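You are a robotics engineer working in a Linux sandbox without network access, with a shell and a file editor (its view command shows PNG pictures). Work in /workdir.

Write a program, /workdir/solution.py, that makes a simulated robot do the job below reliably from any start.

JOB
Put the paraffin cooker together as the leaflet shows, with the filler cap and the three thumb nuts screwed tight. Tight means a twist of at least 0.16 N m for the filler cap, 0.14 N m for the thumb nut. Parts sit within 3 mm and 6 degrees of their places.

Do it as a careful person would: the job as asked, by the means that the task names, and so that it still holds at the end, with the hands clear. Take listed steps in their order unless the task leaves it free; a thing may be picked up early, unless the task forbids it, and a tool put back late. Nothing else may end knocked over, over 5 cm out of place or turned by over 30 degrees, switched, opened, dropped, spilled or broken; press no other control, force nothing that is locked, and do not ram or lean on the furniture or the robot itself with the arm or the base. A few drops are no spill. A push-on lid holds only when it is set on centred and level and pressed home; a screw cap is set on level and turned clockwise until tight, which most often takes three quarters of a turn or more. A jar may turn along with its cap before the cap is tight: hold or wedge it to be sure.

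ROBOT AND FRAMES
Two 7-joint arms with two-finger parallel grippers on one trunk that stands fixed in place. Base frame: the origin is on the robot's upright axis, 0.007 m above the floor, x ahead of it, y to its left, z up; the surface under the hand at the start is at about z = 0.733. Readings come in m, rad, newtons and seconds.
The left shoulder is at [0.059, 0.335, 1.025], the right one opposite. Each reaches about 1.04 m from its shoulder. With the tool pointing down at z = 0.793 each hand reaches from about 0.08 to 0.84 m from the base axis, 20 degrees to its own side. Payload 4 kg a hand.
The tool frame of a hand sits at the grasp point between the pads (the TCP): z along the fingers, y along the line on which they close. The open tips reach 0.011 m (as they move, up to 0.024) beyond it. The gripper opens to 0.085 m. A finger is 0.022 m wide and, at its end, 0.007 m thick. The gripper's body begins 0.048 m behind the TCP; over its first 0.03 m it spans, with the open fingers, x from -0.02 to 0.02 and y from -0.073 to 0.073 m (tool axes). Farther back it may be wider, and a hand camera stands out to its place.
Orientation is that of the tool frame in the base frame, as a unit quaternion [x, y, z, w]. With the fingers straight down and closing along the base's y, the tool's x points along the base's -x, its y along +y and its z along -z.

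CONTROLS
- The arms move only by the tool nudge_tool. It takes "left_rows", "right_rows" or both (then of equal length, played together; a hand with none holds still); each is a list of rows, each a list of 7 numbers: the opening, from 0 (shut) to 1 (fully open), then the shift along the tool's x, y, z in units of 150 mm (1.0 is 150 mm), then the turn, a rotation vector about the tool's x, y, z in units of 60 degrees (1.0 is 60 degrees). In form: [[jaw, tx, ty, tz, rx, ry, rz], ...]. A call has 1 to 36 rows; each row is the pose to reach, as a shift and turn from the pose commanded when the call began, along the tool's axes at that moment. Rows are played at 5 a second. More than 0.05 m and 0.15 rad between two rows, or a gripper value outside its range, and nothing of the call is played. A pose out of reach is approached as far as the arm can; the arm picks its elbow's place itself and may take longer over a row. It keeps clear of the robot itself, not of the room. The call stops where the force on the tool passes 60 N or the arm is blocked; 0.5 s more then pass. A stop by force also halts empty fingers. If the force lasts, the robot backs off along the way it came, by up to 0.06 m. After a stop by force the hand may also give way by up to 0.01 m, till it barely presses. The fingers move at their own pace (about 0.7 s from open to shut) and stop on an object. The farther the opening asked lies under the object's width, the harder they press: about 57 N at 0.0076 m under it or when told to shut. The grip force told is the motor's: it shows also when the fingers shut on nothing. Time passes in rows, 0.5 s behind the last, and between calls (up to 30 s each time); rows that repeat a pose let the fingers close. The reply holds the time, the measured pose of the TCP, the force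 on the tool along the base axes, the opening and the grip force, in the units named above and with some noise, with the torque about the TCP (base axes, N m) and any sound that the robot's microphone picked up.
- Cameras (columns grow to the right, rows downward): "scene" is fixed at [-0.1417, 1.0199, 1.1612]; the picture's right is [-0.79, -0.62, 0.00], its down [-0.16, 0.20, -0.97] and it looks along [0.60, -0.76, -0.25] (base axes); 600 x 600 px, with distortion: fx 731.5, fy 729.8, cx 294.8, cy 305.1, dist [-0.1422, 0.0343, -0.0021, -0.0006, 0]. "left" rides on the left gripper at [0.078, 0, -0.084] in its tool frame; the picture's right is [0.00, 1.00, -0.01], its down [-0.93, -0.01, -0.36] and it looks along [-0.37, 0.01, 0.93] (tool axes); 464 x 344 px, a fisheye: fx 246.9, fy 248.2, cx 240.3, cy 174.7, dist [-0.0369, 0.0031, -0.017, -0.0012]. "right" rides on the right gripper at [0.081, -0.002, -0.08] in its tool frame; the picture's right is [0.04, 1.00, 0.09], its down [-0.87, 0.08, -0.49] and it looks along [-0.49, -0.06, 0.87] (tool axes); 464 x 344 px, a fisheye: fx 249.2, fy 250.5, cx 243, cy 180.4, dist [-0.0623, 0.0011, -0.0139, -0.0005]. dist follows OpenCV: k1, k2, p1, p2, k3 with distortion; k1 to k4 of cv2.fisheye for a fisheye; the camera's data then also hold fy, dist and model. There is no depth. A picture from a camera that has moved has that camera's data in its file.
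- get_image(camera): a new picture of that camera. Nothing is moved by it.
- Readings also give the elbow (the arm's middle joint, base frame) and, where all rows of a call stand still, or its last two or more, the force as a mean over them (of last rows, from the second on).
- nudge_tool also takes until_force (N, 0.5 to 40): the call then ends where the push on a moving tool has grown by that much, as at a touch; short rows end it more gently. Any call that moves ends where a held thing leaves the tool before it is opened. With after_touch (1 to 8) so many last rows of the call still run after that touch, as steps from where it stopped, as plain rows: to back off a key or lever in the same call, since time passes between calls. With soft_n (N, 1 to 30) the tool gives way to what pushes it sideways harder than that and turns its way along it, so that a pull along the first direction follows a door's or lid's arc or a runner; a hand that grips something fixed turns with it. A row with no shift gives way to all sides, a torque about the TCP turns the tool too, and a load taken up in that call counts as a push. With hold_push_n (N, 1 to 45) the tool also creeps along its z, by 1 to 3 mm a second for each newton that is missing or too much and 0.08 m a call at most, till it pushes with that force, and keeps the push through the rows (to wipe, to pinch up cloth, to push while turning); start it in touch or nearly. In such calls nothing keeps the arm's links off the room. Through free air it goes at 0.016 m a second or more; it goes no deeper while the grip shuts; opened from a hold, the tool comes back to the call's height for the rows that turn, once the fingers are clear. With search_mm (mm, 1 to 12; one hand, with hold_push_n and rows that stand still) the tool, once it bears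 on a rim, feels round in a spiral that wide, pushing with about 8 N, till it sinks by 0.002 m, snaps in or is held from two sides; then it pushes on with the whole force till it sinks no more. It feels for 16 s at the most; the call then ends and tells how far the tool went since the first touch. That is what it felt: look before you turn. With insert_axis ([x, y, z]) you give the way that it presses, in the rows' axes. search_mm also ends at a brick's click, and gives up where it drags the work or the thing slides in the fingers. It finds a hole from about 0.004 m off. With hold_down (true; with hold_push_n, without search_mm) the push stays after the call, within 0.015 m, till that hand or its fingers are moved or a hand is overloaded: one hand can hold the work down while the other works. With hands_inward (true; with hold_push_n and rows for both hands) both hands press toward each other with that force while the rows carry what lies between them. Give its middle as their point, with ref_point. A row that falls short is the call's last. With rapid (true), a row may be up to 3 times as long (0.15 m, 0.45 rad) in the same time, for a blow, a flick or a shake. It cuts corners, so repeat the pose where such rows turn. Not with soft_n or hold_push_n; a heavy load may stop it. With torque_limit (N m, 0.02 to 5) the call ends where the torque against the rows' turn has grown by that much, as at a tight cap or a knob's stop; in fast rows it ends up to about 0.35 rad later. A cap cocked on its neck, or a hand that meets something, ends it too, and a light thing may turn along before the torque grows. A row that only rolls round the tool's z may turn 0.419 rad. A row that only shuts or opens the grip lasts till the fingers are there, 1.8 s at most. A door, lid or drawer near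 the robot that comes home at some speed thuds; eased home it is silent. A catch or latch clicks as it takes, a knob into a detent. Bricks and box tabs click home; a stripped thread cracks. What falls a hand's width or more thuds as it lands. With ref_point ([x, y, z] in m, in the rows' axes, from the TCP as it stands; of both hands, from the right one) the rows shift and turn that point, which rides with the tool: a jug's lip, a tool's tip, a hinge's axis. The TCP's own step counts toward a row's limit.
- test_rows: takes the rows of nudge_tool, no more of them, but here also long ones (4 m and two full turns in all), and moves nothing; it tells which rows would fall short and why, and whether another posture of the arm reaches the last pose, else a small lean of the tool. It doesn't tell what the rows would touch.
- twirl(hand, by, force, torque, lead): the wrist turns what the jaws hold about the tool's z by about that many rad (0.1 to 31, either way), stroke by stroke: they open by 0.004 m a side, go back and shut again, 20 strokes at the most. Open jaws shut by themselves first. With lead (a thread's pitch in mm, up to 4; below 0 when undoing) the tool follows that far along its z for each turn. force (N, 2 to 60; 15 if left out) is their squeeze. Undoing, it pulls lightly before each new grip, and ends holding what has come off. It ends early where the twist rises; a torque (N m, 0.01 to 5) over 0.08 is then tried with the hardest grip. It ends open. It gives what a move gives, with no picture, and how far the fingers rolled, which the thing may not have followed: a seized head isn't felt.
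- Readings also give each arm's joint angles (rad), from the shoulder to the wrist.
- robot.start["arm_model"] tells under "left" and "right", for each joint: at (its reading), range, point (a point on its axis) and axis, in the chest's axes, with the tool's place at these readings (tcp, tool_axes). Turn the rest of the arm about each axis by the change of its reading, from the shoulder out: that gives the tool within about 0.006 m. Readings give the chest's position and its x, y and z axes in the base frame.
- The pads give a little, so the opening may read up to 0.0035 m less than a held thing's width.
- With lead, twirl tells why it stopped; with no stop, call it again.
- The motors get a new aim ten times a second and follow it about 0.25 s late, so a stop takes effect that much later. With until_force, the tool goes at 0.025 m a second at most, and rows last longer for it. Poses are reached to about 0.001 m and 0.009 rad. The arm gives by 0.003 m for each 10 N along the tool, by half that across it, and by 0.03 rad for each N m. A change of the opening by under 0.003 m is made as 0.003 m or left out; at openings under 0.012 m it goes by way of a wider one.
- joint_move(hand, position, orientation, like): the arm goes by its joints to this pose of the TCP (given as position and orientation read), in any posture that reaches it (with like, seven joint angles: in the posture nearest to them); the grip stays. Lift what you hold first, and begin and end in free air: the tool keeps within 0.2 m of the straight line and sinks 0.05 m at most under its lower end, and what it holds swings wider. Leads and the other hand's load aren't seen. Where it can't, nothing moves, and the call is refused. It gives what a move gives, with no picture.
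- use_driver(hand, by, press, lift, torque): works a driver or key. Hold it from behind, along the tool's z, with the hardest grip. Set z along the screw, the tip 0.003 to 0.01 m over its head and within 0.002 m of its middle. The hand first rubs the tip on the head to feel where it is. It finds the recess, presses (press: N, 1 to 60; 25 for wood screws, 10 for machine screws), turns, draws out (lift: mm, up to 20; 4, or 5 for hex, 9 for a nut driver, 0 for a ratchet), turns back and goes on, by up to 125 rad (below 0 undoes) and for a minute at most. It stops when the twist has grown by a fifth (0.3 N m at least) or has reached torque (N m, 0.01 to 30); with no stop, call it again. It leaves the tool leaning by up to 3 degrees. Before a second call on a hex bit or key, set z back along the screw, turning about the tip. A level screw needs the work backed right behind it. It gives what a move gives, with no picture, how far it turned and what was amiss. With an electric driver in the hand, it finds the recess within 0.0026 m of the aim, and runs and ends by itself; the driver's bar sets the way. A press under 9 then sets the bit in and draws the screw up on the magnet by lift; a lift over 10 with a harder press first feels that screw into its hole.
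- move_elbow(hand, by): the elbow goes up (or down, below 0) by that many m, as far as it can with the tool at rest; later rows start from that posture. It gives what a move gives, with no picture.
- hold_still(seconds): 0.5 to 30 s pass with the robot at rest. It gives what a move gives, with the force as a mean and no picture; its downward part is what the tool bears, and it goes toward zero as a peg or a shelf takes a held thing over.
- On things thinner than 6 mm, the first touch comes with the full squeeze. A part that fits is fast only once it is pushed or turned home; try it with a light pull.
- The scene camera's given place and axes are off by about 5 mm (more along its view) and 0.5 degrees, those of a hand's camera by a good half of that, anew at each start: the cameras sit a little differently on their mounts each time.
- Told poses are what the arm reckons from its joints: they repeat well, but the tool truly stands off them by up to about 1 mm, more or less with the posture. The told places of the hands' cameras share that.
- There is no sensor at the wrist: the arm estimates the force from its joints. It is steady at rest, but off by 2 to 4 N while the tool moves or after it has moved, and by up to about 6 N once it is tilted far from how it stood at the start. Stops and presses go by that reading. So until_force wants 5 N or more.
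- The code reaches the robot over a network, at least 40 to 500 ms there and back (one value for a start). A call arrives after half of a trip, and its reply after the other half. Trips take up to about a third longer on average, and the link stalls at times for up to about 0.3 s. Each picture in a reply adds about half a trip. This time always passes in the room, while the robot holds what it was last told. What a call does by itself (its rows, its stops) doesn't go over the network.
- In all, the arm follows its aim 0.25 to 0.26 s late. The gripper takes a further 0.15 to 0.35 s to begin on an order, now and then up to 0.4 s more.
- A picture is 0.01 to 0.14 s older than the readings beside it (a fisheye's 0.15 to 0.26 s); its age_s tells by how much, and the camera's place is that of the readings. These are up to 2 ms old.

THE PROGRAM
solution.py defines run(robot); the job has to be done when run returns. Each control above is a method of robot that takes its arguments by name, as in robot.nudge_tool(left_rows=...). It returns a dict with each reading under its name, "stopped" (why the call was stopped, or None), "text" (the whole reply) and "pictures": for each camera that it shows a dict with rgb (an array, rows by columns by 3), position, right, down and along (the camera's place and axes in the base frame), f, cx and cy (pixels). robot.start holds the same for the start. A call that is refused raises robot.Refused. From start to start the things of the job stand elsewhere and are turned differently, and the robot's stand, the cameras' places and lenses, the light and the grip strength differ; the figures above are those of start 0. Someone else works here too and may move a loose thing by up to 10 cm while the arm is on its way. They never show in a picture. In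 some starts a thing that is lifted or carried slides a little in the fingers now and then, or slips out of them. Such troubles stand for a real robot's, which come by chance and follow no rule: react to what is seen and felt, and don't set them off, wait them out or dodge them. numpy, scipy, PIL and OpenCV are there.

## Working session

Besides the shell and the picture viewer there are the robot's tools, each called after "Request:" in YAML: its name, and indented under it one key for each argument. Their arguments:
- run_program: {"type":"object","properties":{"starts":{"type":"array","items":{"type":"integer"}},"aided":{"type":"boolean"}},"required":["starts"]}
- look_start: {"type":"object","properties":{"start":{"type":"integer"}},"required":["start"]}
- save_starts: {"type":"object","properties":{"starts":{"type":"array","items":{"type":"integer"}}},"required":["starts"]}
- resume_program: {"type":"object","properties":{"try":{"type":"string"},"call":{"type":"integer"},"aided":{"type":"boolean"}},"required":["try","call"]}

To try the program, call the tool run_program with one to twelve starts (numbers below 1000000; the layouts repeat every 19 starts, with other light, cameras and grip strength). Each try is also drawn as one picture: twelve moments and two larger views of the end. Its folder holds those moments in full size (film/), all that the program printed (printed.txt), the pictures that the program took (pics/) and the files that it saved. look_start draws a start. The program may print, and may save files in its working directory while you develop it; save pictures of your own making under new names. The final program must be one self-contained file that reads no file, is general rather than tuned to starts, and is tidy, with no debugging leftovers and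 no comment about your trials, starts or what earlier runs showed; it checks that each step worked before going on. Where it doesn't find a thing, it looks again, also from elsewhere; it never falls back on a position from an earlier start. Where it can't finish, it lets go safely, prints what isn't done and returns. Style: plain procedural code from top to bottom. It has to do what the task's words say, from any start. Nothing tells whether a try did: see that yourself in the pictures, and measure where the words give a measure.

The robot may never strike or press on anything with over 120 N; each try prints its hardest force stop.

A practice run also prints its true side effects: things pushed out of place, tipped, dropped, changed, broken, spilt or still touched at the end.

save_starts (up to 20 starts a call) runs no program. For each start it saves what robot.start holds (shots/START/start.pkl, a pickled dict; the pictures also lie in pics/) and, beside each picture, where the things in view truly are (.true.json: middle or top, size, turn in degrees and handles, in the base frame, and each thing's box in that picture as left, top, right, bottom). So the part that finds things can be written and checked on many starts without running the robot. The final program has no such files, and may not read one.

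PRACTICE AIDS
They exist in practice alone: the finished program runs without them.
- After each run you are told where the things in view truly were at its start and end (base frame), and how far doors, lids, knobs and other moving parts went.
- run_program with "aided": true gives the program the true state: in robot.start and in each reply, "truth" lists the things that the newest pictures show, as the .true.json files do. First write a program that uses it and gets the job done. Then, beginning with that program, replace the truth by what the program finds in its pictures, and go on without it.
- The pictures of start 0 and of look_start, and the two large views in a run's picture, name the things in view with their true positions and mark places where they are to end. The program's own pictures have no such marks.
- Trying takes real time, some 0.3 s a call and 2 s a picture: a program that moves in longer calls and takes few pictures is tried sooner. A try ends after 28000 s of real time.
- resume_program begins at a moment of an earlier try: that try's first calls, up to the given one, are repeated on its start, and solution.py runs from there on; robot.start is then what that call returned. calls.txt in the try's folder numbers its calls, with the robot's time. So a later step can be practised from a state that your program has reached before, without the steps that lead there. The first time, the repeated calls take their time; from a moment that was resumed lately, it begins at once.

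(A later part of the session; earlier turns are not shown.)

```bash
cd /workdir/dev; cat src/b_vision.py src/c_shapes.py
```

```text
# ---------------------------------------------------------------- pictures

def make_view(hand, picture, read, opening):
    axes = np.array([picture["right"], picture["down"], picture["along"]]).T
    return SimpleNamespace(
        hand=hand, read=read, opening=opening, clear=None,
        told=frame(picture["position"], Rotation.from_matrix(axes).as_matrix()),
        focal=np.array([picture["f"], picture["fy"]]), dist=np.array(picture["dist"]),
        centre=np.array([picture["cx"], picture["cy"]]),
        image=cv2.GaussianBlur(np.float32(picture["rgb"]), (0, 0), 0.6))


def snapshot(job, hand):
    picture = job.robot.get_image(camera=hand)["pictures"][hand]
    return make_view(hand, picture, measured(job, hand), job.reply[hand + "_opening"])


def camera(job, view):
    return view.told @ job.fix[view.hand]


def tool_at(job, view):
    return view.told @ inverse(job.mount[view.hand])


def pixels(view, points):
    """Fisheye projection of points that are given in the camera's axes."""
    radius = np.hypot(points[..., 0], points[..., 1]) + 1e-12
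    angle = np.minimum(np.arctan2(radius, points[..., 2]), 1.25)
    square, k = angle * angle, view.dist
    bent = angle * (1 + square * (k[0] + square * (k[1] + square * (k[2] + square * k[3]))))
    return points[..., :2] * (bent / radius)[..., None] * view.focal + view.centre


def project(job, view, points):
    return pixels(view, apply(inverse(camera(job, view)), points))


def sample(image, places, how=cv2.INTER_LINEAR):
    flat = np.float32(places).reshape(len(places), -1, 2)
    return cv2.remap(image, flat, None, how).reshape(places.shape[:-1] + image.shape[2:])


def corners(low, high):
    return np.array(np.meshgrid(*zip(low, high))).reshape(3, -1).T


def clear_mask(job, view):
    """The pixels that show the room, not the fingers or the rim of the lens."""
    if view.clear is None:
        rows, columns = view.image.shape[:2]
        mask = np.zeros((rows, columns), np.uint8)
        cv2.circle(mask, np.int32(view.centre).tolist(), int(0.93 * view.focal[0]), 1, -1)
        mask[:3], mask[-3:], mask[:, :3], mask[:, -3:] = 0, 0, 0, 0
        for low, high in finger_boxes(view.opening):
            box = corners(low, high)
            box = (box[:, None] + box[None]).reshape(-1, 3) / 2
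            outline = cv2.convexHull(np.int32(project(job, view, apply(tool_at(job, view), box)).round()))
            cv2.fillConvexPoly(mask, outline, 0)
            cv2.polylines(mask, [outline], True, 0, 5)
        view.clear = mask
    return view.clear


# ---------------------------------------------------------------- outlines

def hidden(points, eye, solids):
    """Which points the upright tubes (x, y, outer, inner, foot, top) hide from the eye."""
    if not len(solids):
        return np.zeros(len(points), bool)
    x, y, outer, inner, foot, top = np.asarray(solids).T[:, None, :]
    ray = eye - points
    rise = np.where(np.abs(ray[:, 2:]) < 1e-6, 1e-6, ray[:, 2:])
    ends = (foot + 2e-4 - points[:, 2:]) / rise, (top - 2e-4 - points[:, 2:]) / rise
    first, last = np.maximum(np.minimum(*ends), 0), np.minimum(np.maximum(*ends), 1)
    dx, dy = points[:, :1] - x, points[:, 1:2] - y
    a = ray[:, :1] ** 2 + ray[:, 1:2] ** 2 + 1e-12
    b, c = dx * ray[:, :1] + dy * ray[:, 1:2], dx * dx + dy * dy
    near, at_first, at_last = (a * t * t + 2 * b * t + c
                               for t in (np.clip(-b / a, first, last), first, last))
    through = (near < (outer - 2e-4) ** 2) & (np.maximum(at_first, at_last) > (inner + 2e-4) ** 2)
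    return (through & (last > first)).any(axis=1)


def outline(shape, eye, focal):
    """Points and tangents of the shape's edges that the eye sees, in the shape's own axes."""
    points, tangents = [], []
    segments = list(shape.lines)
    for x, y, radius, foot, top in shape.walls:
        away = eye[:2] - (x, y)
        if norm(away) > 1.05 * radius:
            for side in (-1, 1):
                rim = (x, y, 0) + radius * heading(bearing(away) + side * np.arccos(radius / norm(away)))
                segments.append((rim + foot * UP, rim + top * UP))
    for start, end in segments:
        a, b = start - eye, end - eye
        count = min(int(norm(a / norm(a) - b / norm(b)) * focal / 2.5), 40)
        if count:
            points.append(start + np.outer((np.arange(count) + 0.5) / count, end - start))
            tangents.append(np.tile((end - start) / norm(end - start), (count, 1)))
    for x, y, radius, z in shape.rings:
        count = int(np.clip(2.5 * radius * focal / norm(eye - (x, y, z)), 10, 160))
        around = np.arange(count) * 2 * np.pi / count
        cos, sin = np.cos(around), np.sin(around)
        points.append(np.stack([x + radius * cos, y + radius * sin, z + 0 * cos], 1))
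        tangents.append(np.stack([-sin, cos, 0 * cos], 1))
    points, tangents = np.concatenate(points), np.concatenate(tangents)
    seen = ~hidden(points, eye, shape.solids)
    return points[seen], tangents[seen]


def match_edges(job, view, shape, placed, span, blockers=(), masked=True):
    """Seeks the picture's edges within span pixels of the shape's, placed in the camera's axes.

    Gives the outline points, their normals and matches in the picture, and how sharp each is.
    """
    points, tangents = outline(shape, np.linalg.inv(placed)[:3, 3], view.focal[0])
    places = pixels(view, apply(placed, points))
    keep = ((places > 2) & (places < np.array(view.image.shape[1::-1]) - 3)).all(axis=1)
    if masked and keep.any():
        keep &= sample(clear_mask(job, view), places, cv2.INTER_NEAREST) > 0
        eye = camera(job, view)
        keep &= ~hidden(apply(eye @ placed, points), eye[:3, 3], blockers)
    if keep.sum() < 4:
        return None
    points, places = points[keep], places[keep]
    along = pixels(view, apply(placed, points + 1e-4 * tangents[keep])) - places
    along /= np.linalg.norm(along, axis=1, keepdims=True) + 1e-12
    normals = along[:, ::-1] * (1, -1)
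    steps = np.arange(-np.ceil(span) - 1, np.ceil(span) + 1.1, 0.5)
    grid = (places[:, None, None] + steps[None, :, None, None] * normals[:, None, None]
            + np.array([-0.7, 0.7])[None, None, :, None] * along[:, None, None])
    colours = sample(view.image, grid, cv2.INTER_CUBIC)
    profile = colours.mean(axis=2)
    across = ((profile[:, 2:] - profile[:, :-2]) ** 2).sum(axis=2)
    lengthwise = ((colours[:, 1:-1, 0] - colours[:, 1:-1, 1]) ** 2).sum(axis=2) / 2
    energy = np.sqrt(across)
    before, here, after = energy[:, :-2], energy[:, 1:-1], energy[:, 2:]
    offsets = steps[2:-2] + 0.25 * (after - before) / np.maximum(2 * here - before - after, 1e-6)
    floor = (3.0 + 0.035 * profile[:, 2:-2].mean(axis=2)) ** 2
    sharp = np.maximum(across - 3 * lengthwise, 0)[:, 1:-1] / (across[:, 1:-1] + floor)
    sharp *= (here >= before) & (here > after)
    offsets = np.where(sharp > 0, offsets, 0)
    best = (sharp * here ** 0.25 * np.exp(-(offsets / span) ** 2 * 2)).argmax(axis=1)
    each = np.arange(len(best))
    return SimpleNamespace(points=points, normals=normals, offsets=offsets[each, best],
                           places=places, sharp=sharp[each, best], share=keep.mean())


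def support(matches):
    """The share of the outline that lies on an edge in the pictures."""
    hits = [m.sharp * np.exp(-(m.offsets / 1.1) ** 2) for m in matches if m]
    return float(np.concatenate(hits).sum() / (sum(map(len, hits)) + 5)) if hits else 0.0


def fit(job, sights, place, spread, spans, blockers=()):
    """Adjusts parameters, from zero and within about spread, till outlines lie on edges.

    sights are pairs of view and shape; place(parameters, view, shape) puts the shape in the
    camera's axes. Gives the parameters and the last matches.
    """
    spread = np.asarray(spread, float)
    values = np.zeros(len(spread))
    for span in (*spans, None):
        matches = [match_edges(job, view, shape, place(values, view, shape), span or 2.0, blockers,
                               shape.name != "pads") for view, shape in sights]
        if span is None or not any(matches):
            return values, matches
        slopes = []
        for (view, shape), m in zip(sights, matches):
            if m:
                moved = [apply(place(values + step, view, shape), m.points)
                         for step in np.diag(spread) * 1e-3]
                slopes.append(((pixels(view, np.array(moved)) - m.places) * m.normals).sum(2).T * 1e3)
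        slopes = np.concatenate(slopes)
        offsets = np.concatenate([m.offsets for m in matches if m])
        sharp = np.concatenate([m.sharp for m in matches if m])
        step = np.zeros(len(spread))
        for width in (1.0, 0.6, 0.4, 0.4):
            weights = sharp ** 2 / (1 + ((offsets - slopes @ step) / (width * span)) ** 2) ** 2
            weighted = slopes.T * weights
            step = np.linalg.solve(weighted @ slopes + np.eye(len(spread)),
                                   weighted @ offsets - values / spread)
        values = values + step * spread


def nudged(pose, values):
    """The pose shifted by the first three values and turned about its origin by the others."""
    return frame(pose[:3, 3] + values[:3], turn(values[3:6]) @ pose[:3, :3])


def locate(job, views, shape, guess, spread, spans, blockers=()):
    """The shape's pose near a guess, and the matches that bear it out."""
    backs = {id(view): inverse(camera(job, view)) for view in views}
    values, matches = fit(job, [(view, shape) for view in views],
                          lambda v, view, _: backs[id(view)] @ nudged(guess, v),
                          np.maximum(spread, 1e-6), spans, blockers)
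    return nudged(guess, values), matches


# ---------------------------------------------------------------- shapes

def tip_reach(opening):
    """How far the finger tips stand beyond the TCP."""
    return np.sqrt(0.05715 ** 2 - (opening / 2 - 0.0049) ** 2) - 0.0325


def finger_boxes(opening):
    """Boxes (low and high corner, in tool axes) around the fingers and their links."""
    half, tip = opening / 2, tip_reach(opening)
    one_side = [((-0.011, half, tip - 0.038), (0.011, half + 0.0075, tip)),
                ((-0.008, half + 0.0075, tip - 0.038), (0.008, half + 0.015, tip - 0.002)),
                ((-0.018, half + 0.001, tip - 0.054), (0.018, half + 0.018, tip - 0.038)),
                ((-0.014, half + 0.018, tip - 0.066), (0.014, half + 0.034, tip - 0.043)),
                ((-0.0195, 0.6 * half, -0.08), (0.0195, 0.063 + 0.25 * half, tip - 0.058))]
    boxes = [((-0.0375, -0.0375, -0.11), (0.0375, 0.0375, -0.075))]
    for (x0, y0, z0), (x1, y1, z1) in one_side:
        boxes += [((x0, y0, z0), (x1, y1, z1)), ((x0, -y1, z0), (x1, -y0, z1))]
    return np.array(boxes)


WRIST_BOXES = np.array([((0.062, -0.022, -0.120), (0.110, 0.022, -0.073)),
                        ((0.030, -0.012, -0.135), (0.075, 0.012, -0.095)),
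                        ((-0.068, -0.025, -0.130), (-0.030, 0.025, -0.072)),
                        ((-0.046, -0.046, -0.310), (0.046, 0.046, -0.100)),
                        ((-0.015, -0.064, -0.098), (0.015, 0.064, -0.080)),
                        ((0.030, -0.050, -0.175), (0.092, 0.050, -0.130))])

# Each part as a stack of tubes: outer radius, inner radius, foot and top, in mm at nominal size.
PROFILES = {
    "cap": [(14.0, 0, 0, 15.3)],
    "wick": [(3.5, 0, 0, 17.6), (6.1, 0, 17.6, 31.1), (3.7, 0, 31.1, 39.6)],
    "narrow sleeve": [(26.5, 24.0, 0, 81.5)],
    "wide sleeve": [(49.2, 46.55, 0, 81.5)],
    "chimney": [(61.3, 58.8, 0, 84.2)],
    "spreader": [(22.0, 0, 0, 7.6), (29.7, 0, 7.6, 9.2), (6.9, 0, 12.0, 24.6)],
    "spacer": [(7.1, 3.9, 0, 88.2)],
    "nut": [(7.0, 3.6, 0, 3.6), (11.3, 3.6, 3.6, 14.7)],
}
TANK_TOP, TUBE_TOP, ROD_TOP = 60.0, 80.0, 169.2
TUBE_CIRCLE, ROD_CIRCLE, NECK_CIRCLE = 37.4, 86.25, 85.15
STAND_THICKNESS = 7.4


def around(radius, degrees):
    return [tuple(radius * heading(np.radians(d))[:2]) for d in degrees]


TUBES = around(TUBE_CIRCLE, range(30, 360, 60))
RODS = around(ROD_CIRCLE, (60, 180, 300))


def make_shape(name, size, solids=(), rings=(), walls=(), lines=()):
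    unit = size / 1000
    solids = np.reshape(solids, (-1, 6)) * unit
    return SimpleNamespace(name=name, solids=solids, skin=skin(solids),
                           rings=np.reshape(rings, (-1, 4)) * unit,
                           walls=np.reshape(walls, (-1, 5)) * unit,
                           lines=np.reshape(lines, (-1, 2, 3)) * unit)


def rims(solids):
    return [(x, y, radius, z) for x, y, outer, inner, foot, top in solids
            for radius in (outer, inner) if radius for z in (foot, top)]


def tank_shape(size):
    solids = [(0, 0, 105.2, 0, 0, 53.7), (0, 0, 100.65, 0, 53.7, TANK_TOP),
              (0, 0, 57.2, 51.9, TANK_TOP, 67.9), (0, 0, 21.95, 0, TANK_TOP, 67.9),
              (NECK_CIRCLE, 0, 9.7, 0, TANK_TOP, 72.2)]
    solids += [(x, y, 6.9, 4.05, TANK_TOP, TUBE_TOP) for x, y in TUBES]
    rings = [(x, y, radius, top) for x, y, outer, inner, _, top in solids
             for radius in (outer, inner) if radius]
    rings += [(NECK_CIRCLE, 0, 8.1, 72.2)] + [(x, y, 1.8, ROD_TOP) for x, y in RODS]
    solids += [(x, y, 2.67, 0, TANK_TOP, ROD_TOP - 1) for x, y in RODS]
    walls = [(x, y, outer, foot, top) for x, y, outer, _, foot, top in solids[4:]]
    return make_shape("tank", size, solids, rings, walls)


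def stand_shape(size):
    solids = [(0, 0, 76.3, 65.4, 0, STAND_THICKNESS)]
    solids += [(x, y, 10.9, 4.8, 0, STAND_THICKNESS) for x, y in RODS]
    rings, lines = rims(solids), []
    for angle in np.radians([0, 120, 240]):
        along, across = heading(angle), 2.6 * heading(angle + np.pi / 2)
        lines += [(46 * along + side + 27.5 * UP, 86 * along + side + 27.5 * UP)
                  for side in (across, -across)]
        solids += [(*(r * along)[:2], 2.6, 0, 7 + abs(r - 68) / 2, 27.4) for r in range(44, 90, 4)]
    return make_shape("stand", size, solids, rings, lines=lines)


def make_shapes(size):
    shapes = {"tank": tank_shape(size), "stand": stand_shape(size)}
    for kind, profile in PROFILES.items():
        solids = [(0, 0, *tube) for tube in profile]
        walls = [(0, 0, outer, foot, top) for outer, _, foot, top in profile]
        shapes[kind] = make_shape(kind, size, solids, rims(solids), walls)
    return shapes


def pads_shape(opening):
    half, tip = 500 * opening, 1000 * tip_reach(opening)
    lines = []
    for y in (-half, half):
        out = np.sign(y)
        lines += [((9.45, y + out, tip - 1.4), (9.45, y + 6.5 * out, tip - 1.4)),
                  ((10.9, y, tip - 3), (10.9, y, tip - 35))]
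        if opening > 0.04:
            lines += [((8.5, y, tip), (-8.5, y, tip)), ((-10.9, y, tip - 3), (-10.9, y, tip - 35))]
    return make_shape("pads", 1.0, lines=lines)


def placed_shape(shape, pose):
    """The shape after a shift and a turn about the vertical."""
    def carried(rows, heights):
        rows = rows.copy()
        rows[:, :2] = rows[:, :2] @ pose[:2, :2].T + pose[:2, 3]
        rows[:, -heights:] += pose[2, 3]
        return rows
    return SimpleNamespace(name=shape.name, solids=carried(shape.solids, 2), rings=carried(shape.rings, 1),
                           walls=carried(shape.walls, 2), lines=apply(pose, shape.lines))


def joined(shapes):
    return SimpleNamespace(name=shapes[0].name, **{
        key: np.concatenate([getattr(shape, key) for shape in shapes])
        for key in ("solids", "rings", "walls", "lines")})


def cooker_shape(job):
    """The tank with all that has been put on it."""
    return joined([job.shapes["tank"]] + [placed_shape(job.shapes[part.kind], part.pose)
                                          for part in job.fitted])


def marks_shape(job):
    """The filler neck and the rods alone: all that tells the tank's six sides apart."""
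    shape = cooker_shape(job)
    shape.rings, shape.walls = (rows[np.hypot(rows[:, 0], rows[:, 1]) > 0.06] for rows in (shape.rings, shape.walls))
    return shape


def height(shape):
    return shape.solids[:, 5].max()


def girth(shape):
    return (np.hypot(*shape.solids[:, :2].T) + shape.solids[:, 2]).max()


def skin(solids):
    """Points spread over the sides and tops of tubes."""
    points = [np.zeros((0, 3))]
    for x, y, outer, inner, foot, top in solids:
        circles = [(outer, z) for z in np.linspace(foot, top, int((top - foot) / 0.012) + 2)]
        circles += [(radius, top) for radius in np.arange(inner, outer, 0.012)]
        for radius, z in circles:
            turns = np.linspace(0, 2 * np.pi, int(radius * 800) + 4, endpoint=False)
            points.append(np.stack([x + radius * np.cos(turns), y + radius * np.sin(turns), z + 0 * turns], 1))
    return np.concatenate(points)
```

```bash
cd /workdir/dev; cat src/d_plan.py
```

```text
# ---------------------------------------------------------------- planning

# Where each part is pinched, in mm: off its axis along x and y, the tips' height, its width there,
# and how much wider the fingers open to let it go.
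GRIPS = {"cap": (0, 0, 3.0, 28.0, 7), "wick": (0, 0, 20.0, 12.2, 7), "narrow sleeve": (0, 0, 58.0, 53.0, 7),
         "wide sleeve": (0, 47.3, 65.0, 3.0, 4.5), "chimney": (0, 59.5, 69.0, 3.0, 22),
         "spreader": (0, 0, 14.5, 13.8, 7), "spacer": (0, 0, 68.0, 14.2, 7),
         "stand": (54.0, 0, 11.0, 5.3, 7), "nut": (0, 0, 3.5, 22.6, 7), "tubes": (32.4, 0, 70.5, 51.2, 7)}
PINCH_DEPTH, PICK_GAP, STROKE_GAP = 0.007, 0.014, 0.01
LEANS = (0.0, 0.15, 0.3, 0.45, 0.6, 0.75)
NO_PLAN = (np.inf,)


def cheapest(plans):
    return min([NO_PLAN, *plans], key=lambda plan: plan[0])


def width(job, kind):
    return GRIPS[kind][3] * job.size / 1000


def release_width(job, kind):
    return width(job, kind) + GRIPS[kind][4] / 1000


def spins(kind):
    return np.radians(range(0, 360, {"stand": 120, "tubes": 60}.get(kind, 10)))


def grip_pose(job, kind, lean, side=1):
    """The tool's pose in the part's axes."""
    x, y, tips = np.array(GRIPS[kind][:3]) * job.size / 1000
    pinch = (x, side * y, tips + PINCH_DEPTH * np.cos(lean) + 0.011 * abs(np.sin(lean)))
    return frame(pinch, attitude(np.pi, lean)) @ frame([0, 0, PINCH_DEPTH - tip_reach(width(job, kind))])


def obstacles(job, but=None, clutter=True):
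    """Points on all that stands on the table."""
    points = [apply(job.tank, job.shapes["tank"].skin)] + [job.clutter] * clutter
    points += [apply(job.tank @ part.pose, job.shapes[part.kind].skin) for part in job.fitted if part is not but]
    points += [apply(part.pose, job.shapes[part.kind].skin) for part in job.loose if part is not but]
    return np.concatenate(points)


def hand_boxes(opening):
    return np.concatenate([finger_boxes(opening), WRIST_BOXES])


def clearance(points, pose, boxes, most=0.03):
    """The gap between points and boxes that are given in the axes of pose; square boxes count as round."""
    low, high = boxes[:, 0], boxes[:, 1]
    local = apply(inverse(pose), points)
    local = local[((local > low.min(axis=0) - most) & (local < high.max(axis=0) + most)).all(axis=1)]
    beyond = np.maximum(np.maximum(low - local[:, None], local[:, None] - high), 0)
    square = (boxes[..., 0] == boxes[..., 1]).all(axis=1)
    beyond[:, square, 0] = np.maximum(np.hypot(local[:, :1], local[:, 1:2]) - high[square, 0], 0)
    beyond[:, square, 1] = 0
    return float(np.sqrt((beyond ** 2).sum(axis=2).min(initial=most ** 2)))


def lowest(pose, boxes):
    return pose[2, 3] + (boxes * pose[2, :3]).min(axis=1).sum(axis=1).min()


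def costs(job, poses, opening, points, rise):
    """For each hand, how awkward it is to come down by rise to each of the poses."""
    boxes = hand_boxes(opening)
    result = np.array([[strain(job, hand, pose) + strain(job, hand, shifted(pose, rise * UP))
                        for pose in poses] for hand in HANDS])
    for i in np.flatnonzero(np.isfinite(result).any(axis=0)):
        gap = clearance(points, poses[i], boxes)
        free = gap > 0.0005 and lowest(poses[i], boxes) > job.table - 0.001
        result[:, i] += 0.008 / gap if free else np.inf
    return result


def tipped(job, kind, grip):
    """How a part stands in its seat till it is let go.

    No finger fits between the chimney and the wide sleeve, so the chimney is set down on its far edge.
    """
    if kind != "chimney":
        return np.eye(4)
    toward = heading(bearing(apply(grip, 0.018 * UP)))
    edge = -girth(job.shapes[kind]) * toward
    return frame(edge + 0.0006 * toward, turn(0.125 * np.cross(toward, UP))) @ frame(-edge)


def releases(job, kind, grip, goal):
    """The tool's poses that bring a part, held in this grip, to its goal."""
    return [goal @ spun(spin) @ tipped(job, kind, grip) @ grip for spin in spins(kind)]


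def plan_transfer(job, part, goal, drop):
    """The cost, hand, part and grip that leave the most room both at the part and at its goal."""
    points, grasp = obstacles(job, part), width(job, part.kind)
    best = NO_PLAN
    for lean in LEANS:
        for side in (1, -1) if GRIPS[part.kind][1] else (1,):
            if 3 * lean > best[0]:
                continue
            grips = [spun(spin) @ grip_pose(job, part.kind, lean, side) for spin in spins(part.kind)]
            take = costs(job, part.pose @ grips, grasp + PICK_GAP, points, 0.11)
            give = costs(job, releases(job, part.kind, grips[0], goal), release_width(job, part.kind), points, drop)
            for i, hand in enumerate(HANDS):
                total = take[i].min() + give[i].min() + 3 * lean + max(-SIDE[hand] * part.pose[1, 3], 0)
                if total < best[0]:
                    best = total, hand, part, grips[take[i].argmin()]
    return best


def safe_height(job, hand, pose, points, floor):
    """The least height of the tool, from that of the pose up, at which hand and load are in free air."""
    bodies = [(np.eye(4), hand_boxes(max(job.jaw[hand], job.reply[hand + "_opening"])))]
    if job.held[hand]:
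        shape = job.shapes[job.held[hand].kind]
        bodies.append((job.held[hand].pose, np.array([[shape.skin.min(axis=0), shape.skin.max(axis=0)]])))
    while any(lowest(pose @ at, boxes) < job.table + floor or clearance(points, pose @ at, boxes) < 0.015
              for at, boxes in bodies):
        pose = shifted(pose, 0.008 * UP)
    return pose[2, 3]


def travel(job, hand, goal):
    """Goes to the goal, or as low over it as is safe, rising over what stands in the way."""
    start = measured(job, hand)
    points = np.concatenate([obstacles(job), hand_points(job, OTHER[hand], measured(job, OTHER[hand]))])
    way = [start] + line(job, hand, start, goal, step=0.03)
    heights = np.array([safe_height(job, hand, pose, points, 0.11 if norm((pose - goal)[:2, 3]) > 0.05 else 0.055)
                        for pose in way])
    heights = np.minimum(np.maximum.accumulate(heights), np.maximum.accumulate(heights[::-1])[::-1])
    poses = [start]
    for i, pose in enumerate(way):
        raised = shifted(pose, (heights[max(i - 1, 0):i + 2].max() - pose[2, 3]) * UP)
        poses += line(job, hand, poses[-1], raised, twist=0.135) + [raised] * (i in (0, len(way) - 1))
    if not play(job, hand, poses[1:] + poses[-1:]):
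        raise Trouble(f"the {hand} arm did not get where it should")


def park(job, hand):
    if difference(measured(job, hand), park_pose(hand))[0] > 0.02:
        travel(job, hand, park_pose(hand))
        unwind(job, hand)


def hand_points(job, hand, pose):
    """Points on the hand and along the forearm."""
    points = np.concatenate([corners(*box) for box in (*WRIST_BOXES, ((-0.02, -0.04, -0.04), (0.02, 0.04, 0.02)))])
    points = apply(pose, np.concatenate([points, (points[::2] + points[1::2]) / 2]))
    wrist = apply(pose, [0, 0, -WRIST_TO_TCP])
    return np.concatenate([points, np.linspace(wrist, (wrist + job.shoulder[hand]) / 2 + 0.2 * UP, 6)])


def plan_stroke(job, hand, part, seat):
    """The longest clockwise run of grips, in the tank's axes, that the hand can turn a part through."""
    points, best = obstacles(job, part), []
    first = outward(job, hand, (job.tank @ seat)[:3, 3]) - bearing(-job.tank[:3, 0])
    for lean in LEANS:
        grips = [shifted(seat, 0.003 * UP) @ spun(first + spin) @ grip_pose(job, part.kind, lean)
                 for spin in np.arange(2.2, -2.25, -0.1)]
        cost = costs(job, job.tank @ grips, width(job, part.kind) + STROKE_GAP, points, 0.04)[HANDS.index(hand)]
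        for count in range(len(grips), int(1.4 * len(best)) + 2, -1):
            sums = np.convolve(np.where(cost < 6, cost, 1e6), np.ones(count), "valid")
            if sums.min() < 1e6:
                best = grips[sums.argmin():][:count]
                break
    return best


def drawn_back(pose, share=1.0):
    return pose @ frame([0, 0, -0.07 * share])


def plan_hold(job, hand, sweep):
    """Where the hand can hold a rod or its spacer, well away from the other hand's sweep, and its cost."""
    covered = any(part.kind == "spacer" for part in job.fitted)
    holds = [frame(np.array([*rod, 100 if covered else 150]) * job.size / 1000,
                   attitude(bearing(rod) + np.pi + aslant, lean)) @ frame([0, 0, -0.012])
             for rod in RODS for aslant in np.linspace(-1.8, 1.8, 13) for lean in (0.55, 0.8, 1.05, 1.3)]
    opening = (0.028 if covered else 0.02)
    points, boxes = obstacles(job), hand_boxes(opening)
    other = np.concatenate([hand_points(job, OTHER[hand], pose) for pose in sweep])
    best = np.inf, None, opening
    for hold in holds:
        pose = job.tank @ hold
        cost = strain(job, hand, pose) + strain(job, hand, shifted(drawn_back(pose), 0.1 * UP))
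        if cost < best[0]:
            apart = clearance(other, pose, boxes, 0.12)
            gap = min(clearance(points, drawn_back(pose, share), boxes) for share in (0, 0.5, 1))
            cost += 0.01 / gap + 0.15 / apart if gap > 0.003 and apart > 0.03 else np.inf
            if cost < best[0]:
                best = cost, hold, opening
    return best


def plan_screwing(job, part, seat):
    """The cost, the hand that turns and its grips, and where and how wide open the other takes hold."""
    plans = [NO_PLAN]
    for hand in HANDS:
        stroke = plan_stroke(job, hand, part, seat)
        for grips in (stroke, stroke[:len(stroke) // 2], stroke[len(stroke) // 2:]):
            if len(grips) > 5 and 100 / len(grips) < cheapest(plans)[0]:
                cost, *hold = plan_hold(job, OTHER[hand], job.tank @ (grips[::3] + grips[-1:]))
                plans.append((cost / 2 + 100 / len(grips), hand, grips, *hold))
    return cheapest(plans)


def plan_turning(job, angle):
    """The cost, the hand, the grip (in the tank's axes) and its width for turning the tank where it stands.

    The handles are two neighbouring wick tubes, then the filler cap, and in the end a fin of the stand.
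    """
    fitted = {part.kind: part for part in job.fitted}
    kind = "stand" if "stand" in fitted else "cap" if "narrow sleeve" in fitted else "tubes"
    base = shifted(fitted[kind].pose, 0.003 * UP) if kind in fitted else np.eye(4)
    points, plans = obstacles(job, fitted.get(kind)), [NO_PLAN]
    for lean in LEANS[:5] if kind != "cap" or angle < 0 else ():
        grips = [base @ spun(spin) @ grip_pose(job, kind, lean) for spin in spins(kind)]
        cost = costs(job, job.tank @ grips, width(job, kind) + STROKE_GAP, points, 0.05)
        for i, j in np.argwhere(cost < np.inf):
            arc = [strain(job, HANDS[i], shifted(job.tank @ spun(part * angle) @ grips[j], 0.05 * UP))
                   for part in (0.25, 0.5, 0.75, 1)]
            plans.append((cost[i, j] + max(arc) + 3 * lean, HANDS[i], grips[j], width(job, kind)))
    return cheapest(plans)
```

```bash
cd /workdir/dev; cat src/e_find.py src/f_look.py
```

```text
# ---------------------------------------------------------------- finding things

COUNTS = {"stand": 1, "chimney": 1, "wide sleeve": 1, "narrow sleeve": 1, "spreader": 1,
          "spacer": 3, "cap": 1, "nut": 3, "wick": 6}
LEAST_SUPPORT = {"tank": 0.3, "stand": 0.3, "chimney": 0.33, "wide sleeve": 0.33, "narrow sleeve": 0.38,
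                 "spreader": 0.47, "spacer": 0.35, "cap": 0.4, "nut": 0.36, "wick": 0.27}
TABLE_LEVELS = np.arange(0.716, 0.765, 0.006)
BASES = (0.0, 0.006, 0.012)
CELL, COARSE = 0.0015, 8
MAP_CORNER, MAP_BLOCKS = np.array([0.12, -0.84]), np.array([92, 140])


def top_view(job, view, z, low, high):
    """A picture laid onto the level z between two blocks of the map, and how squarely it sees each cell."""
    blocks = np.mgrid[low[0]:high[0], low[1]:high[1]].transpose(1, 2, 0)
    points = np.insert(MAP_CORNER + CELL * (COARSE * (blocks + 0.5) - 0.5), 2, z, axis=2)
    ray = camera(job, view)[:3, 3] - points
    worth = ray[..., 2:] ** 4 / np.linalg.norm(ray, axis=2, keepdims=True) ** 6
    fine = cv2.resize(np.float32(np.dstack([project(job, view, points), worth])), None, fx=COARSE, fy=COARSE)
    places = fine[..., :2].copy()
    return sample(view.image, places), fine[..., 2] * sample(clear_mask(job, view), places, cv2.INTER_NEAREST)


def edge_map(job, views, z):
    """The edges on which the views agree at the level z, as complex numbers of twice their direction."""
    edges, weights = np.zeros(MAP_BLOCKS * COARSE, np.complex64), np.full(MAP_BLOCKS * COARSE, 2.0, np.float32)
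    for view in views:
        eye = camera(job, view)[:3, 3]
        low, high = (np.clip((eye[:2] + side * (eye[2] - z) - MAP_CORNER) // (CELL * COARSE), 0, MAP_BLOCKS)
                     .astype(int) for side in (-0.9, 0.9))
        if (high > low).all():
            image, worth = top_view(job, view, z, low, high)
            dx, dy = (cv2.Sobel(image, -1, *order, scale=1 / 8) for order in ((0, 1), (1, 0)))
            xx, yy, xy, light = (cv2.transform(term, np.ones((1, 3))) for term in (dx * dx, dy * dy, dx * dy, image))
            window = tuple(slice(a, b) for a, b in zip(low * COARSE, high * COARSE))
            edges[window] += (xx - yy + 2j * xy) * (worth / (xx + yy + (3 + 0.012 * light) ** 2))
            weights[window] += worth
    return edges / weights


def likely_poses(job, views, shape, rests, count, maps):
    """The poses, among shifted copies of the resting poses, whose outline best suits the edge maps."""
    scores = []
    for rest in rests:
        points, tangents = outline(shape, apply(inverse(rest), rest[:3, 3] + 0.3 * UP), 700)
        points, tangents = apply(rest, points), tangents @ rest[:3, :3].T
        levels = np.round(points[:, 2] / 0.006).astype(int)
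        cells = np.round(points[:, :2] / CELL).astype(int)
        half = np.abs(cells).max()
        score = np.zeros(MAP_BLOCKS * COARSE, np.float32)
        for level in np.unique(levels):
            if level not in maps:
                maps[level] = edge_map(job, views, level * 0.006)
            kernel, own = np.zeros((2 * half + 1,) * 2, complex), levels == level
            np.add.at(kernel, tuple((cells[own] + half).T), -(tangents[own] @ (1, 1j, 0)) ** 2 / len(points))
            for half_of in (np.real, np.imag):
                score += cv2.filter2D(half_of(maps[level]).copy(), -1, half_of(kernel).copy())
        scores.append(score)
    best, which = np.max(scores, axis=0), np.argmax(scores, axis=0)
    peaks = np.argwhere((best == cv2.dilate(best, np.ones((13, 13)))) & (best > 0.04))
    peaks = peaks[np.argsort(-best[tuple(peaks.T)])[:count]]
    return [shifted(rests[which[tuple(peak)]], np.append(MAP_CORNER + CELL * peak, 0)) for peak in peaks]


def best_views(job, views, point, blockers=(), count=4):
    """The views that show a point from nearest by."""
    def shows(view):
        return (sample(clear_mask(job, view), project(job, view, point[None]), cv2.INTER_NEAREST)[0]
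                and not hidden(point[None], camera(job, view)[:3, 3], blockers)[0])
    return sorted(filter(shows, views), key=lambda view: norm((view.told[:3, 3] - point) * (2, 2, 1)))[:count]


def facing(job, views, pose):
    """The tank's pose, turned by those sixths of a turn that put neck and rods where they are seen."""
    marks = marks_shape(job)
    return max((pose @ spun(angle) for angle in np.radians(range(0, 360, 60))), key=lambda turned: support(
        locate(job, views, marks, turned, (0.001, 0.001, 0.003, 0, 0, 0.02), (3, 2))[1]))


def search_tank(job, views, levels):
    """How well the views bear out the tank where they show it best, and its pose there."""
    shape, found = cooker_shape(job), [(0.0, job.tank)]
    for guess in likely_poses(job, views, shape, [frame(z * UP) for z in levels], 2, {}):
        near = best_views(job, views, guess[:3, 3] + 0.1 * UP, count=2)
        tries = [locate(job, near, shape, guess @ spun(angle), (0.004, 0.004, 0.006, 0, 0, 0.06), (4, 3, 2))
                 for angle in np.radians(range(0, 120, 10))]
        pose = max(tries, key=lambda result: support(result[1]))[0]
        near = best_views(job, views, pose[:3, 3] + 0.1 * UP, count=5)
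        pose, matches = locate(job, near, shape, pose, (0.003, 0.003, 0.005, 0, 0, 0.03), (3, 2))
        found.append((support(matches), facing(job, near, pose)))
    return max(found, key=lambda result: result[0])


def calibrate(job, views):
    """Fits the tank's pose and size, and how the cameras truly sit, to views of the tank and the pads."""
    number = {id(view): i for i, view in enumerate(views)}

    def fix(values, hand):
        return nudged(np.eye(4), values[7 + 6 * HANDS.index(hand):])

    def place(values, view, shape):
        if shape.name == "pads":
            return inverse(job.mount[view.hand] @ fix(values, view.hand))
        tank = shifted(nudged(job.tank, values), values[19 + 3 * number[id(view)]:][:3])
        tank[:3, :3] *= 1 + values[6]
        return inverse(view.told @ fix(values, view.hand)) @ tank

    spread = ([0.005] * 3 + [1e-6, 1e-6, 0.03, 0.025] + [0.002, 0.002, 0.004, 0.006, 0.006, 0.006] * 2
              + [0.0003] * 3 * len(views))
    sights = [(view, shape) for view in views for shape in (job.shapes["tank"], pads_shape(view.opening))]
    values, matches = fit(job, sights, place, spread, (7, 6, 5, 4, 3, 2, 2, 1.5))
    job.tank, job.size = nudged(job.tank, values), job.size * (1 + values[6])
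    job.fix = {hand: fix(values, hand) for hand in HANDS}
    job.shapes = make_shapes(job.size)
    return support(matches[::2])


def stereo_points(job, pair):
    """The points in the room that two views, taken side by side, both show."""
    eyes = [camera(job, view)[:3, 3] for view in pair]
    base, focal = norm(eyes[1] - eyes[0]), 200
    right = (eyes[1] - eyes[0]) / base
    down = np.cross(camera(job, pair[0])[:3, 2], right)
    axes = np.array([right, down / norm(down), np.cross(right, down) / norm(down)])
    rows, columns = np.mgrid[:340, :580]
    rays = np.dstack([(columns - 330) / focal, (rows - 170) / focal, np.ones(rows.shape)]) @ axes
    places = [project(job, view, eye + rays) for view, eye in zip(pair, eyes)]
    images = [np.uint8(sample(view.image, at)) for view, at in zip(pair, places)]
    masks = [sample(clear_mask(job, view), at, cv2.INTER_NEAREST) > 0 for view, at in zip(pair, places)]
    disparity = cv2.StereoSGBM_create(0, 128, 5, 600, 2400, disp12MaxDiff=1, uniquenessRatio=15,
                                      speckleWindowSize=100, speckleRange=1).compute(*images) / 16
    texture = cv2.blur(np.abs(cv2.Sobel(images[0], cv2.CV_32F, 1, 0, scale=1 / 8)).sum(axis=2), (3, 3))
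    sure = (disparity > 20) & (texture > 9) & masks[0]
    sure &= np.take_along_axis(masks[1], np.clip(columns - disparity, 0, columns).astype(int), axis=1)
    return eyes[0] + rays[sure] * (focal * base / disparity[sure])[:, None]


def find_clutter(job, pairs):
    """Points on whatever stands up from the table, where two pairs of views agree on them."""
    voxels = [np.unique(np.round((stereo_points(job, pair) - job.table * UP) / 0.008), axis=0) for pair in pairs]
    voxels, votes = np.unique(np.concatenate(voxels), axis=0, return_counts=True)
    voxels = voxels[(votes > 1) & (voxels[:, 2] > 2)]
    crowded = KDTree(voxels).query_ball_point(voxels, 2.5, return_length=True) > 4
    return voxels[crowded] * 0.008 + job.table * UP


def middle(job, part):
    return apply(part.pose, height(job.shapes[part.kind]) / 2 * UP)


def gaps(points, others):
    """How far each point lies from the nearest of the others, seen from above."""
    return KDTree(others[:, :2]).query(points[:, :2])[0]


def standing(job, but=None):
    """The tubes that can hide a loose part from a camera."""
    shapes = [placed_shape(job.shapes[part.kind], part.pose) for part in job.loose
              if part is not but and part.pose[2, 2] > 0.99]
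    return joined([placed_shape(cooker_shape(job), job.tank)] + shapes).solids


def has_room(job, part):
    """Whether nothing known takes up the place where a part seems to be."""
    points = apply(part.pose, job.shapes[part.kind].skin)
    taller = job.clutter[job.clutter[:, 2] > max(points[:, 2].max() + 0.012, job.table + 0.055)]
    known = obstacles(job, part, clutter=False)
    return np.median(gaps(points, known)) > 0.007 and (gaps(taller, points) < 0.012).sum() < 4


def size_up(job, views, part, guesses):
    """Puts the part at the pose, near one of the guesses, that the views bear out best."""
    shape, blockers = job.shapes[part.kind], standing(job, part)
    views = best_views(job, views, middle(job, part) + 0.01 * UP, blockers, 5)
    spread = (0.002, 0.002, 0.002, 0, 0, 0.08 * (part.kind == "stand" or abs(part.pose[2, 2]) < 0.99))
    tries = [locate(job, views, shape, guess, spread, (3, 2, 1.5), blockers) for guess in guesses]
    part.score, part.pose = max(((support(matches), pose) for pose, matches in tries), key=lambda t: t[0])


def missing(job, kind):
    return COUNTS[kind] - sum(part.kind == kind for part in job.loose + job.fitted)


def candidates(job, views, kind, maps):
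    """Upright parts of this kind, wherever the views may show one."""
    shape = job.shapes[kind]
    bases = job.table + np.array(BASES if girth(shape) < 0.04 else (0,))
    rests = [frame(z * UP) @ spun(angle) for z in bases
             for angle in np.radians(range(0, 120 if kind == "stand" else 1, 8))]
    parts = [SimpleNamespace(kind=kind, pose=pose)
             for pose in likely_poses(job, views, shape, rests, 6 + 6 * COUNTS[kind], maps)]
    parts = [part for part in parts if has_room(job, part)]
    for part in parts:
        size_up(job, views, part, [shifted(part.pose, (z - part.pose[2, 3]) * UP) for z in bases])
    return parts


def search_parts(job, views):
    """Seeks in the views all parts whose places are not known, the large ones first."""
    maps = {}
    for kinds in (list(COUNTS)[:6], list(COUNTS)[6:]):
        parts = [part for kind in kinds if missing(job, kind) for part in candidates(job, views, kind, maps)]
        for part in sorted(parts, key=lambda part: -part.score):
            if missing(job, part.kind) and part.score > LEAST_SUPPORT[part.kind] and has_room(job, part):
                job.loose.append(part)
                job.clutter = job.clutter[gaps(job.clutter, apply(part.pose, job.shapes[part.kind].skin)) > 0.016]


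# ---------------------------------------------------------------- looking

# Rows of camera stations over the table: x, height and lean.
SURVEYS = (((0.44, 0.33, 0.1), (0.58, 0.35, 0.4), (0.72, 0.44, 0.6)),
           ((0.38, 0.30, 0.1), (0.51, 0.31, 0.3), (0.64, 0.31, 0.45), (0.76, 0.33, 0.6)))
BEHIND_CAMERA = frame([-0.08, 0, 0.084])


def look_from(job, hand, pose):
    travel(job, hand, pose)
    return snapshot(job, hand)


def survey(job, stations):
    """Pictures of the whole table, and the pairs of them that were taken side by side."""
    views, pairs = [], []
    for hand in HANDS:
        park(job, OTHER[hand])
        job.jaw[hand] = FULL_OPENING
        for number, (x, above, lean) in enumerate(stations):
            row = [look_from(job, hand, frame([x, y, job.table + above], attitude(0, lean)) @ BEHIND_CAMERA)
                   for y in SIDE[hand] * np.linspace(0.55, 0.05, 6)[::(-1) ** number]]
            views += row
            pairs += zip(row, row[1:])
        if hand not in job.mount:
            mounts = np.array([inverse(view.read) @ view.told for view in views if view.hand == hand])
            job.mount[hand] = frame(np.median(mounts[:, :3, 3], axis=0),
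                                    Rotation.from_matrix(mounts[:, :3, :3]).mean().as_matrix())
    return views, pairs


def look_at_tank(job, hand):
    """Three pictures from over the tank, with the wrist rolled between them."""
    centre = job.tank[:3, 3]
    yaw = outward(job, hand, centre)
    over = min((frame(centre + 0.22 * UP - (0.02 + 0.16 * lean) * heading(yaw), attitude(yaw, lean)) for lean in LEANS),
               key=lambda pose: strain(job, hand, shifted(pose, 0.05 * UP * bool(job.held[hand]))) + 5 * pose[2, 2])
    park(job, OTHER[hand])
    views = []
    for roll, opening in ((-1.5, FULL_OPENING), (0, 0.05), (1.5, 0.02)):
        if not job.held[hand]:
            job.jaw[hand] = opening
        views.append(look_from(job, hand, over @ spun(roll)))
    return views


def take_stock(job):
    """Finds the tank, the loose parts and what else stands about; looks twice if a thing is missing."""
    views, pairs = [], []
    for stations in SURVEYS:
        more_views, more_pairs = survey(job, stations)
        views, pairs = views + more_views, pairs + more_pairs
        score, pose = search_tank(job, views, [job.table] if job.calibrated else TABLE_LEVELS)
        if score < 0.25:
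            continue
        job.tank = pose
        if not job.calibrated:
            close = look_at_tank(job, "right") + look_at_tank(job, "left")
            job.tank = facing(job, close, job.tank)
            far = [view for hand in HANDS for view in best_views(
                job, [view for view in views if view.hand == hand], pose[:3, 3] + 0.06 * UP, count=5)[::2]]
            calibrate(job, close + far)
            job.tank = facing(job, close, job.tank)
            job.calibrated = calibrate(job, close + far) > 0.5
            if not job.calibrated:
                continue
            job.table, views = job.tank[2, 3], views + close
        job.loose, job.clutter = [], find_clutter(job, pairs)
        job.clutter = job.clutter[gaps(job.clutter, obstacles(job, clutter=False)) > 0.02]
        search_parts(job, views)
        if not any(missing(job, kind) for kind in COUNTS):
            break
    if score < 0.25 or not job.calibrated:
        raise Trouble("the tank is not to be seen")


def see_tank(job, hand, views):
    """Corrects the tank's pose by the views. Tells whether they show it about where it was."""
    part = job.held[hand]
    blockers = placed_shape(job.shapes[part.kind], measured(job, hand) @ part.pose).solids if part else ()
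    guess = shifted(job.tank, (job.table - job.tank[2, 3]) * UP)
    pose, matches = locate(job, views, cooker_shape(job), guess, (0.003, 0.003, 0.0003, 0, 0, 0.02),
                           (6, 4, 3, 2, 1.5), blockers)
    if support(matches) > LEAST_SUPPORT["tank"]:
        job.tank = pose
    return support(matches) > LEAST_SUPPORT["tank"]


def see_loose(job, part, views):
    """Corrects a loose part's pose by close views."""
    spread = (0.003, 0.003, 0.002, 0, 0, 0.05 * (part.kind == "stand"))
    part.pose, matches = locate(job, views, job.shapes[part.kind], part.pose, spread, (5, 4, 3, 2, 1.5),
                                standing(job, part))
    if min(support(matches), 1.3 * support(matches[-1:]) if matches[-1] else 1) < 0.85 * LEAST_SUPPORT[part.kind]:
        raise Trouble(f"the {part.kind} is no longer where it was")


def see_held(job, hand, view):
    """Corrects how the part sits in the fingers, where it can slide and swing but not leave the pads."""
    part, back, pads = job.held[hand], inverse(job.mount[hand] @ job.fix[hand]), frame(0.017 * UP)
    shape = job.shapes[part.kind]
    slack = 8 if GRIPS[part.kind][1] else 1
    spread = np.array([0.003, 0.0003, 0.003, 0.006 * slack, 0.06, 0.006 * slack])

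    def pose(values):
        return nudged(pads, values) @ inverse(pads) @ part.pose

    def fitted(start):
        values, matches = fit(job, [(view, shape)], lambda v, *_: back @ pose(start + v), spread, (7, 5, 3, 2, 1.5))
        return support(matches), pose(start + values)

    score, found = fitted(np.zeros(6))
    if score < 1.5 * LEAST_SUPPORT[part.kind]:
        tries = [fitted(start) for start in 1.5 * spread * np.random.default_rng(0).normal(size=(60, 6))]
        score, found = max(tries + [(score + 0.06, found)], key=lambda result: result[0])
    if score < LEAST_SUPPORT[part.kind]:
        raise Trouble(f"the {part.kind} does not sit in the fingers as it should")
    if girth(shape) > 0.04 or difference(found, part.pose)[0] > 0.0012:
        part.pose = found
```

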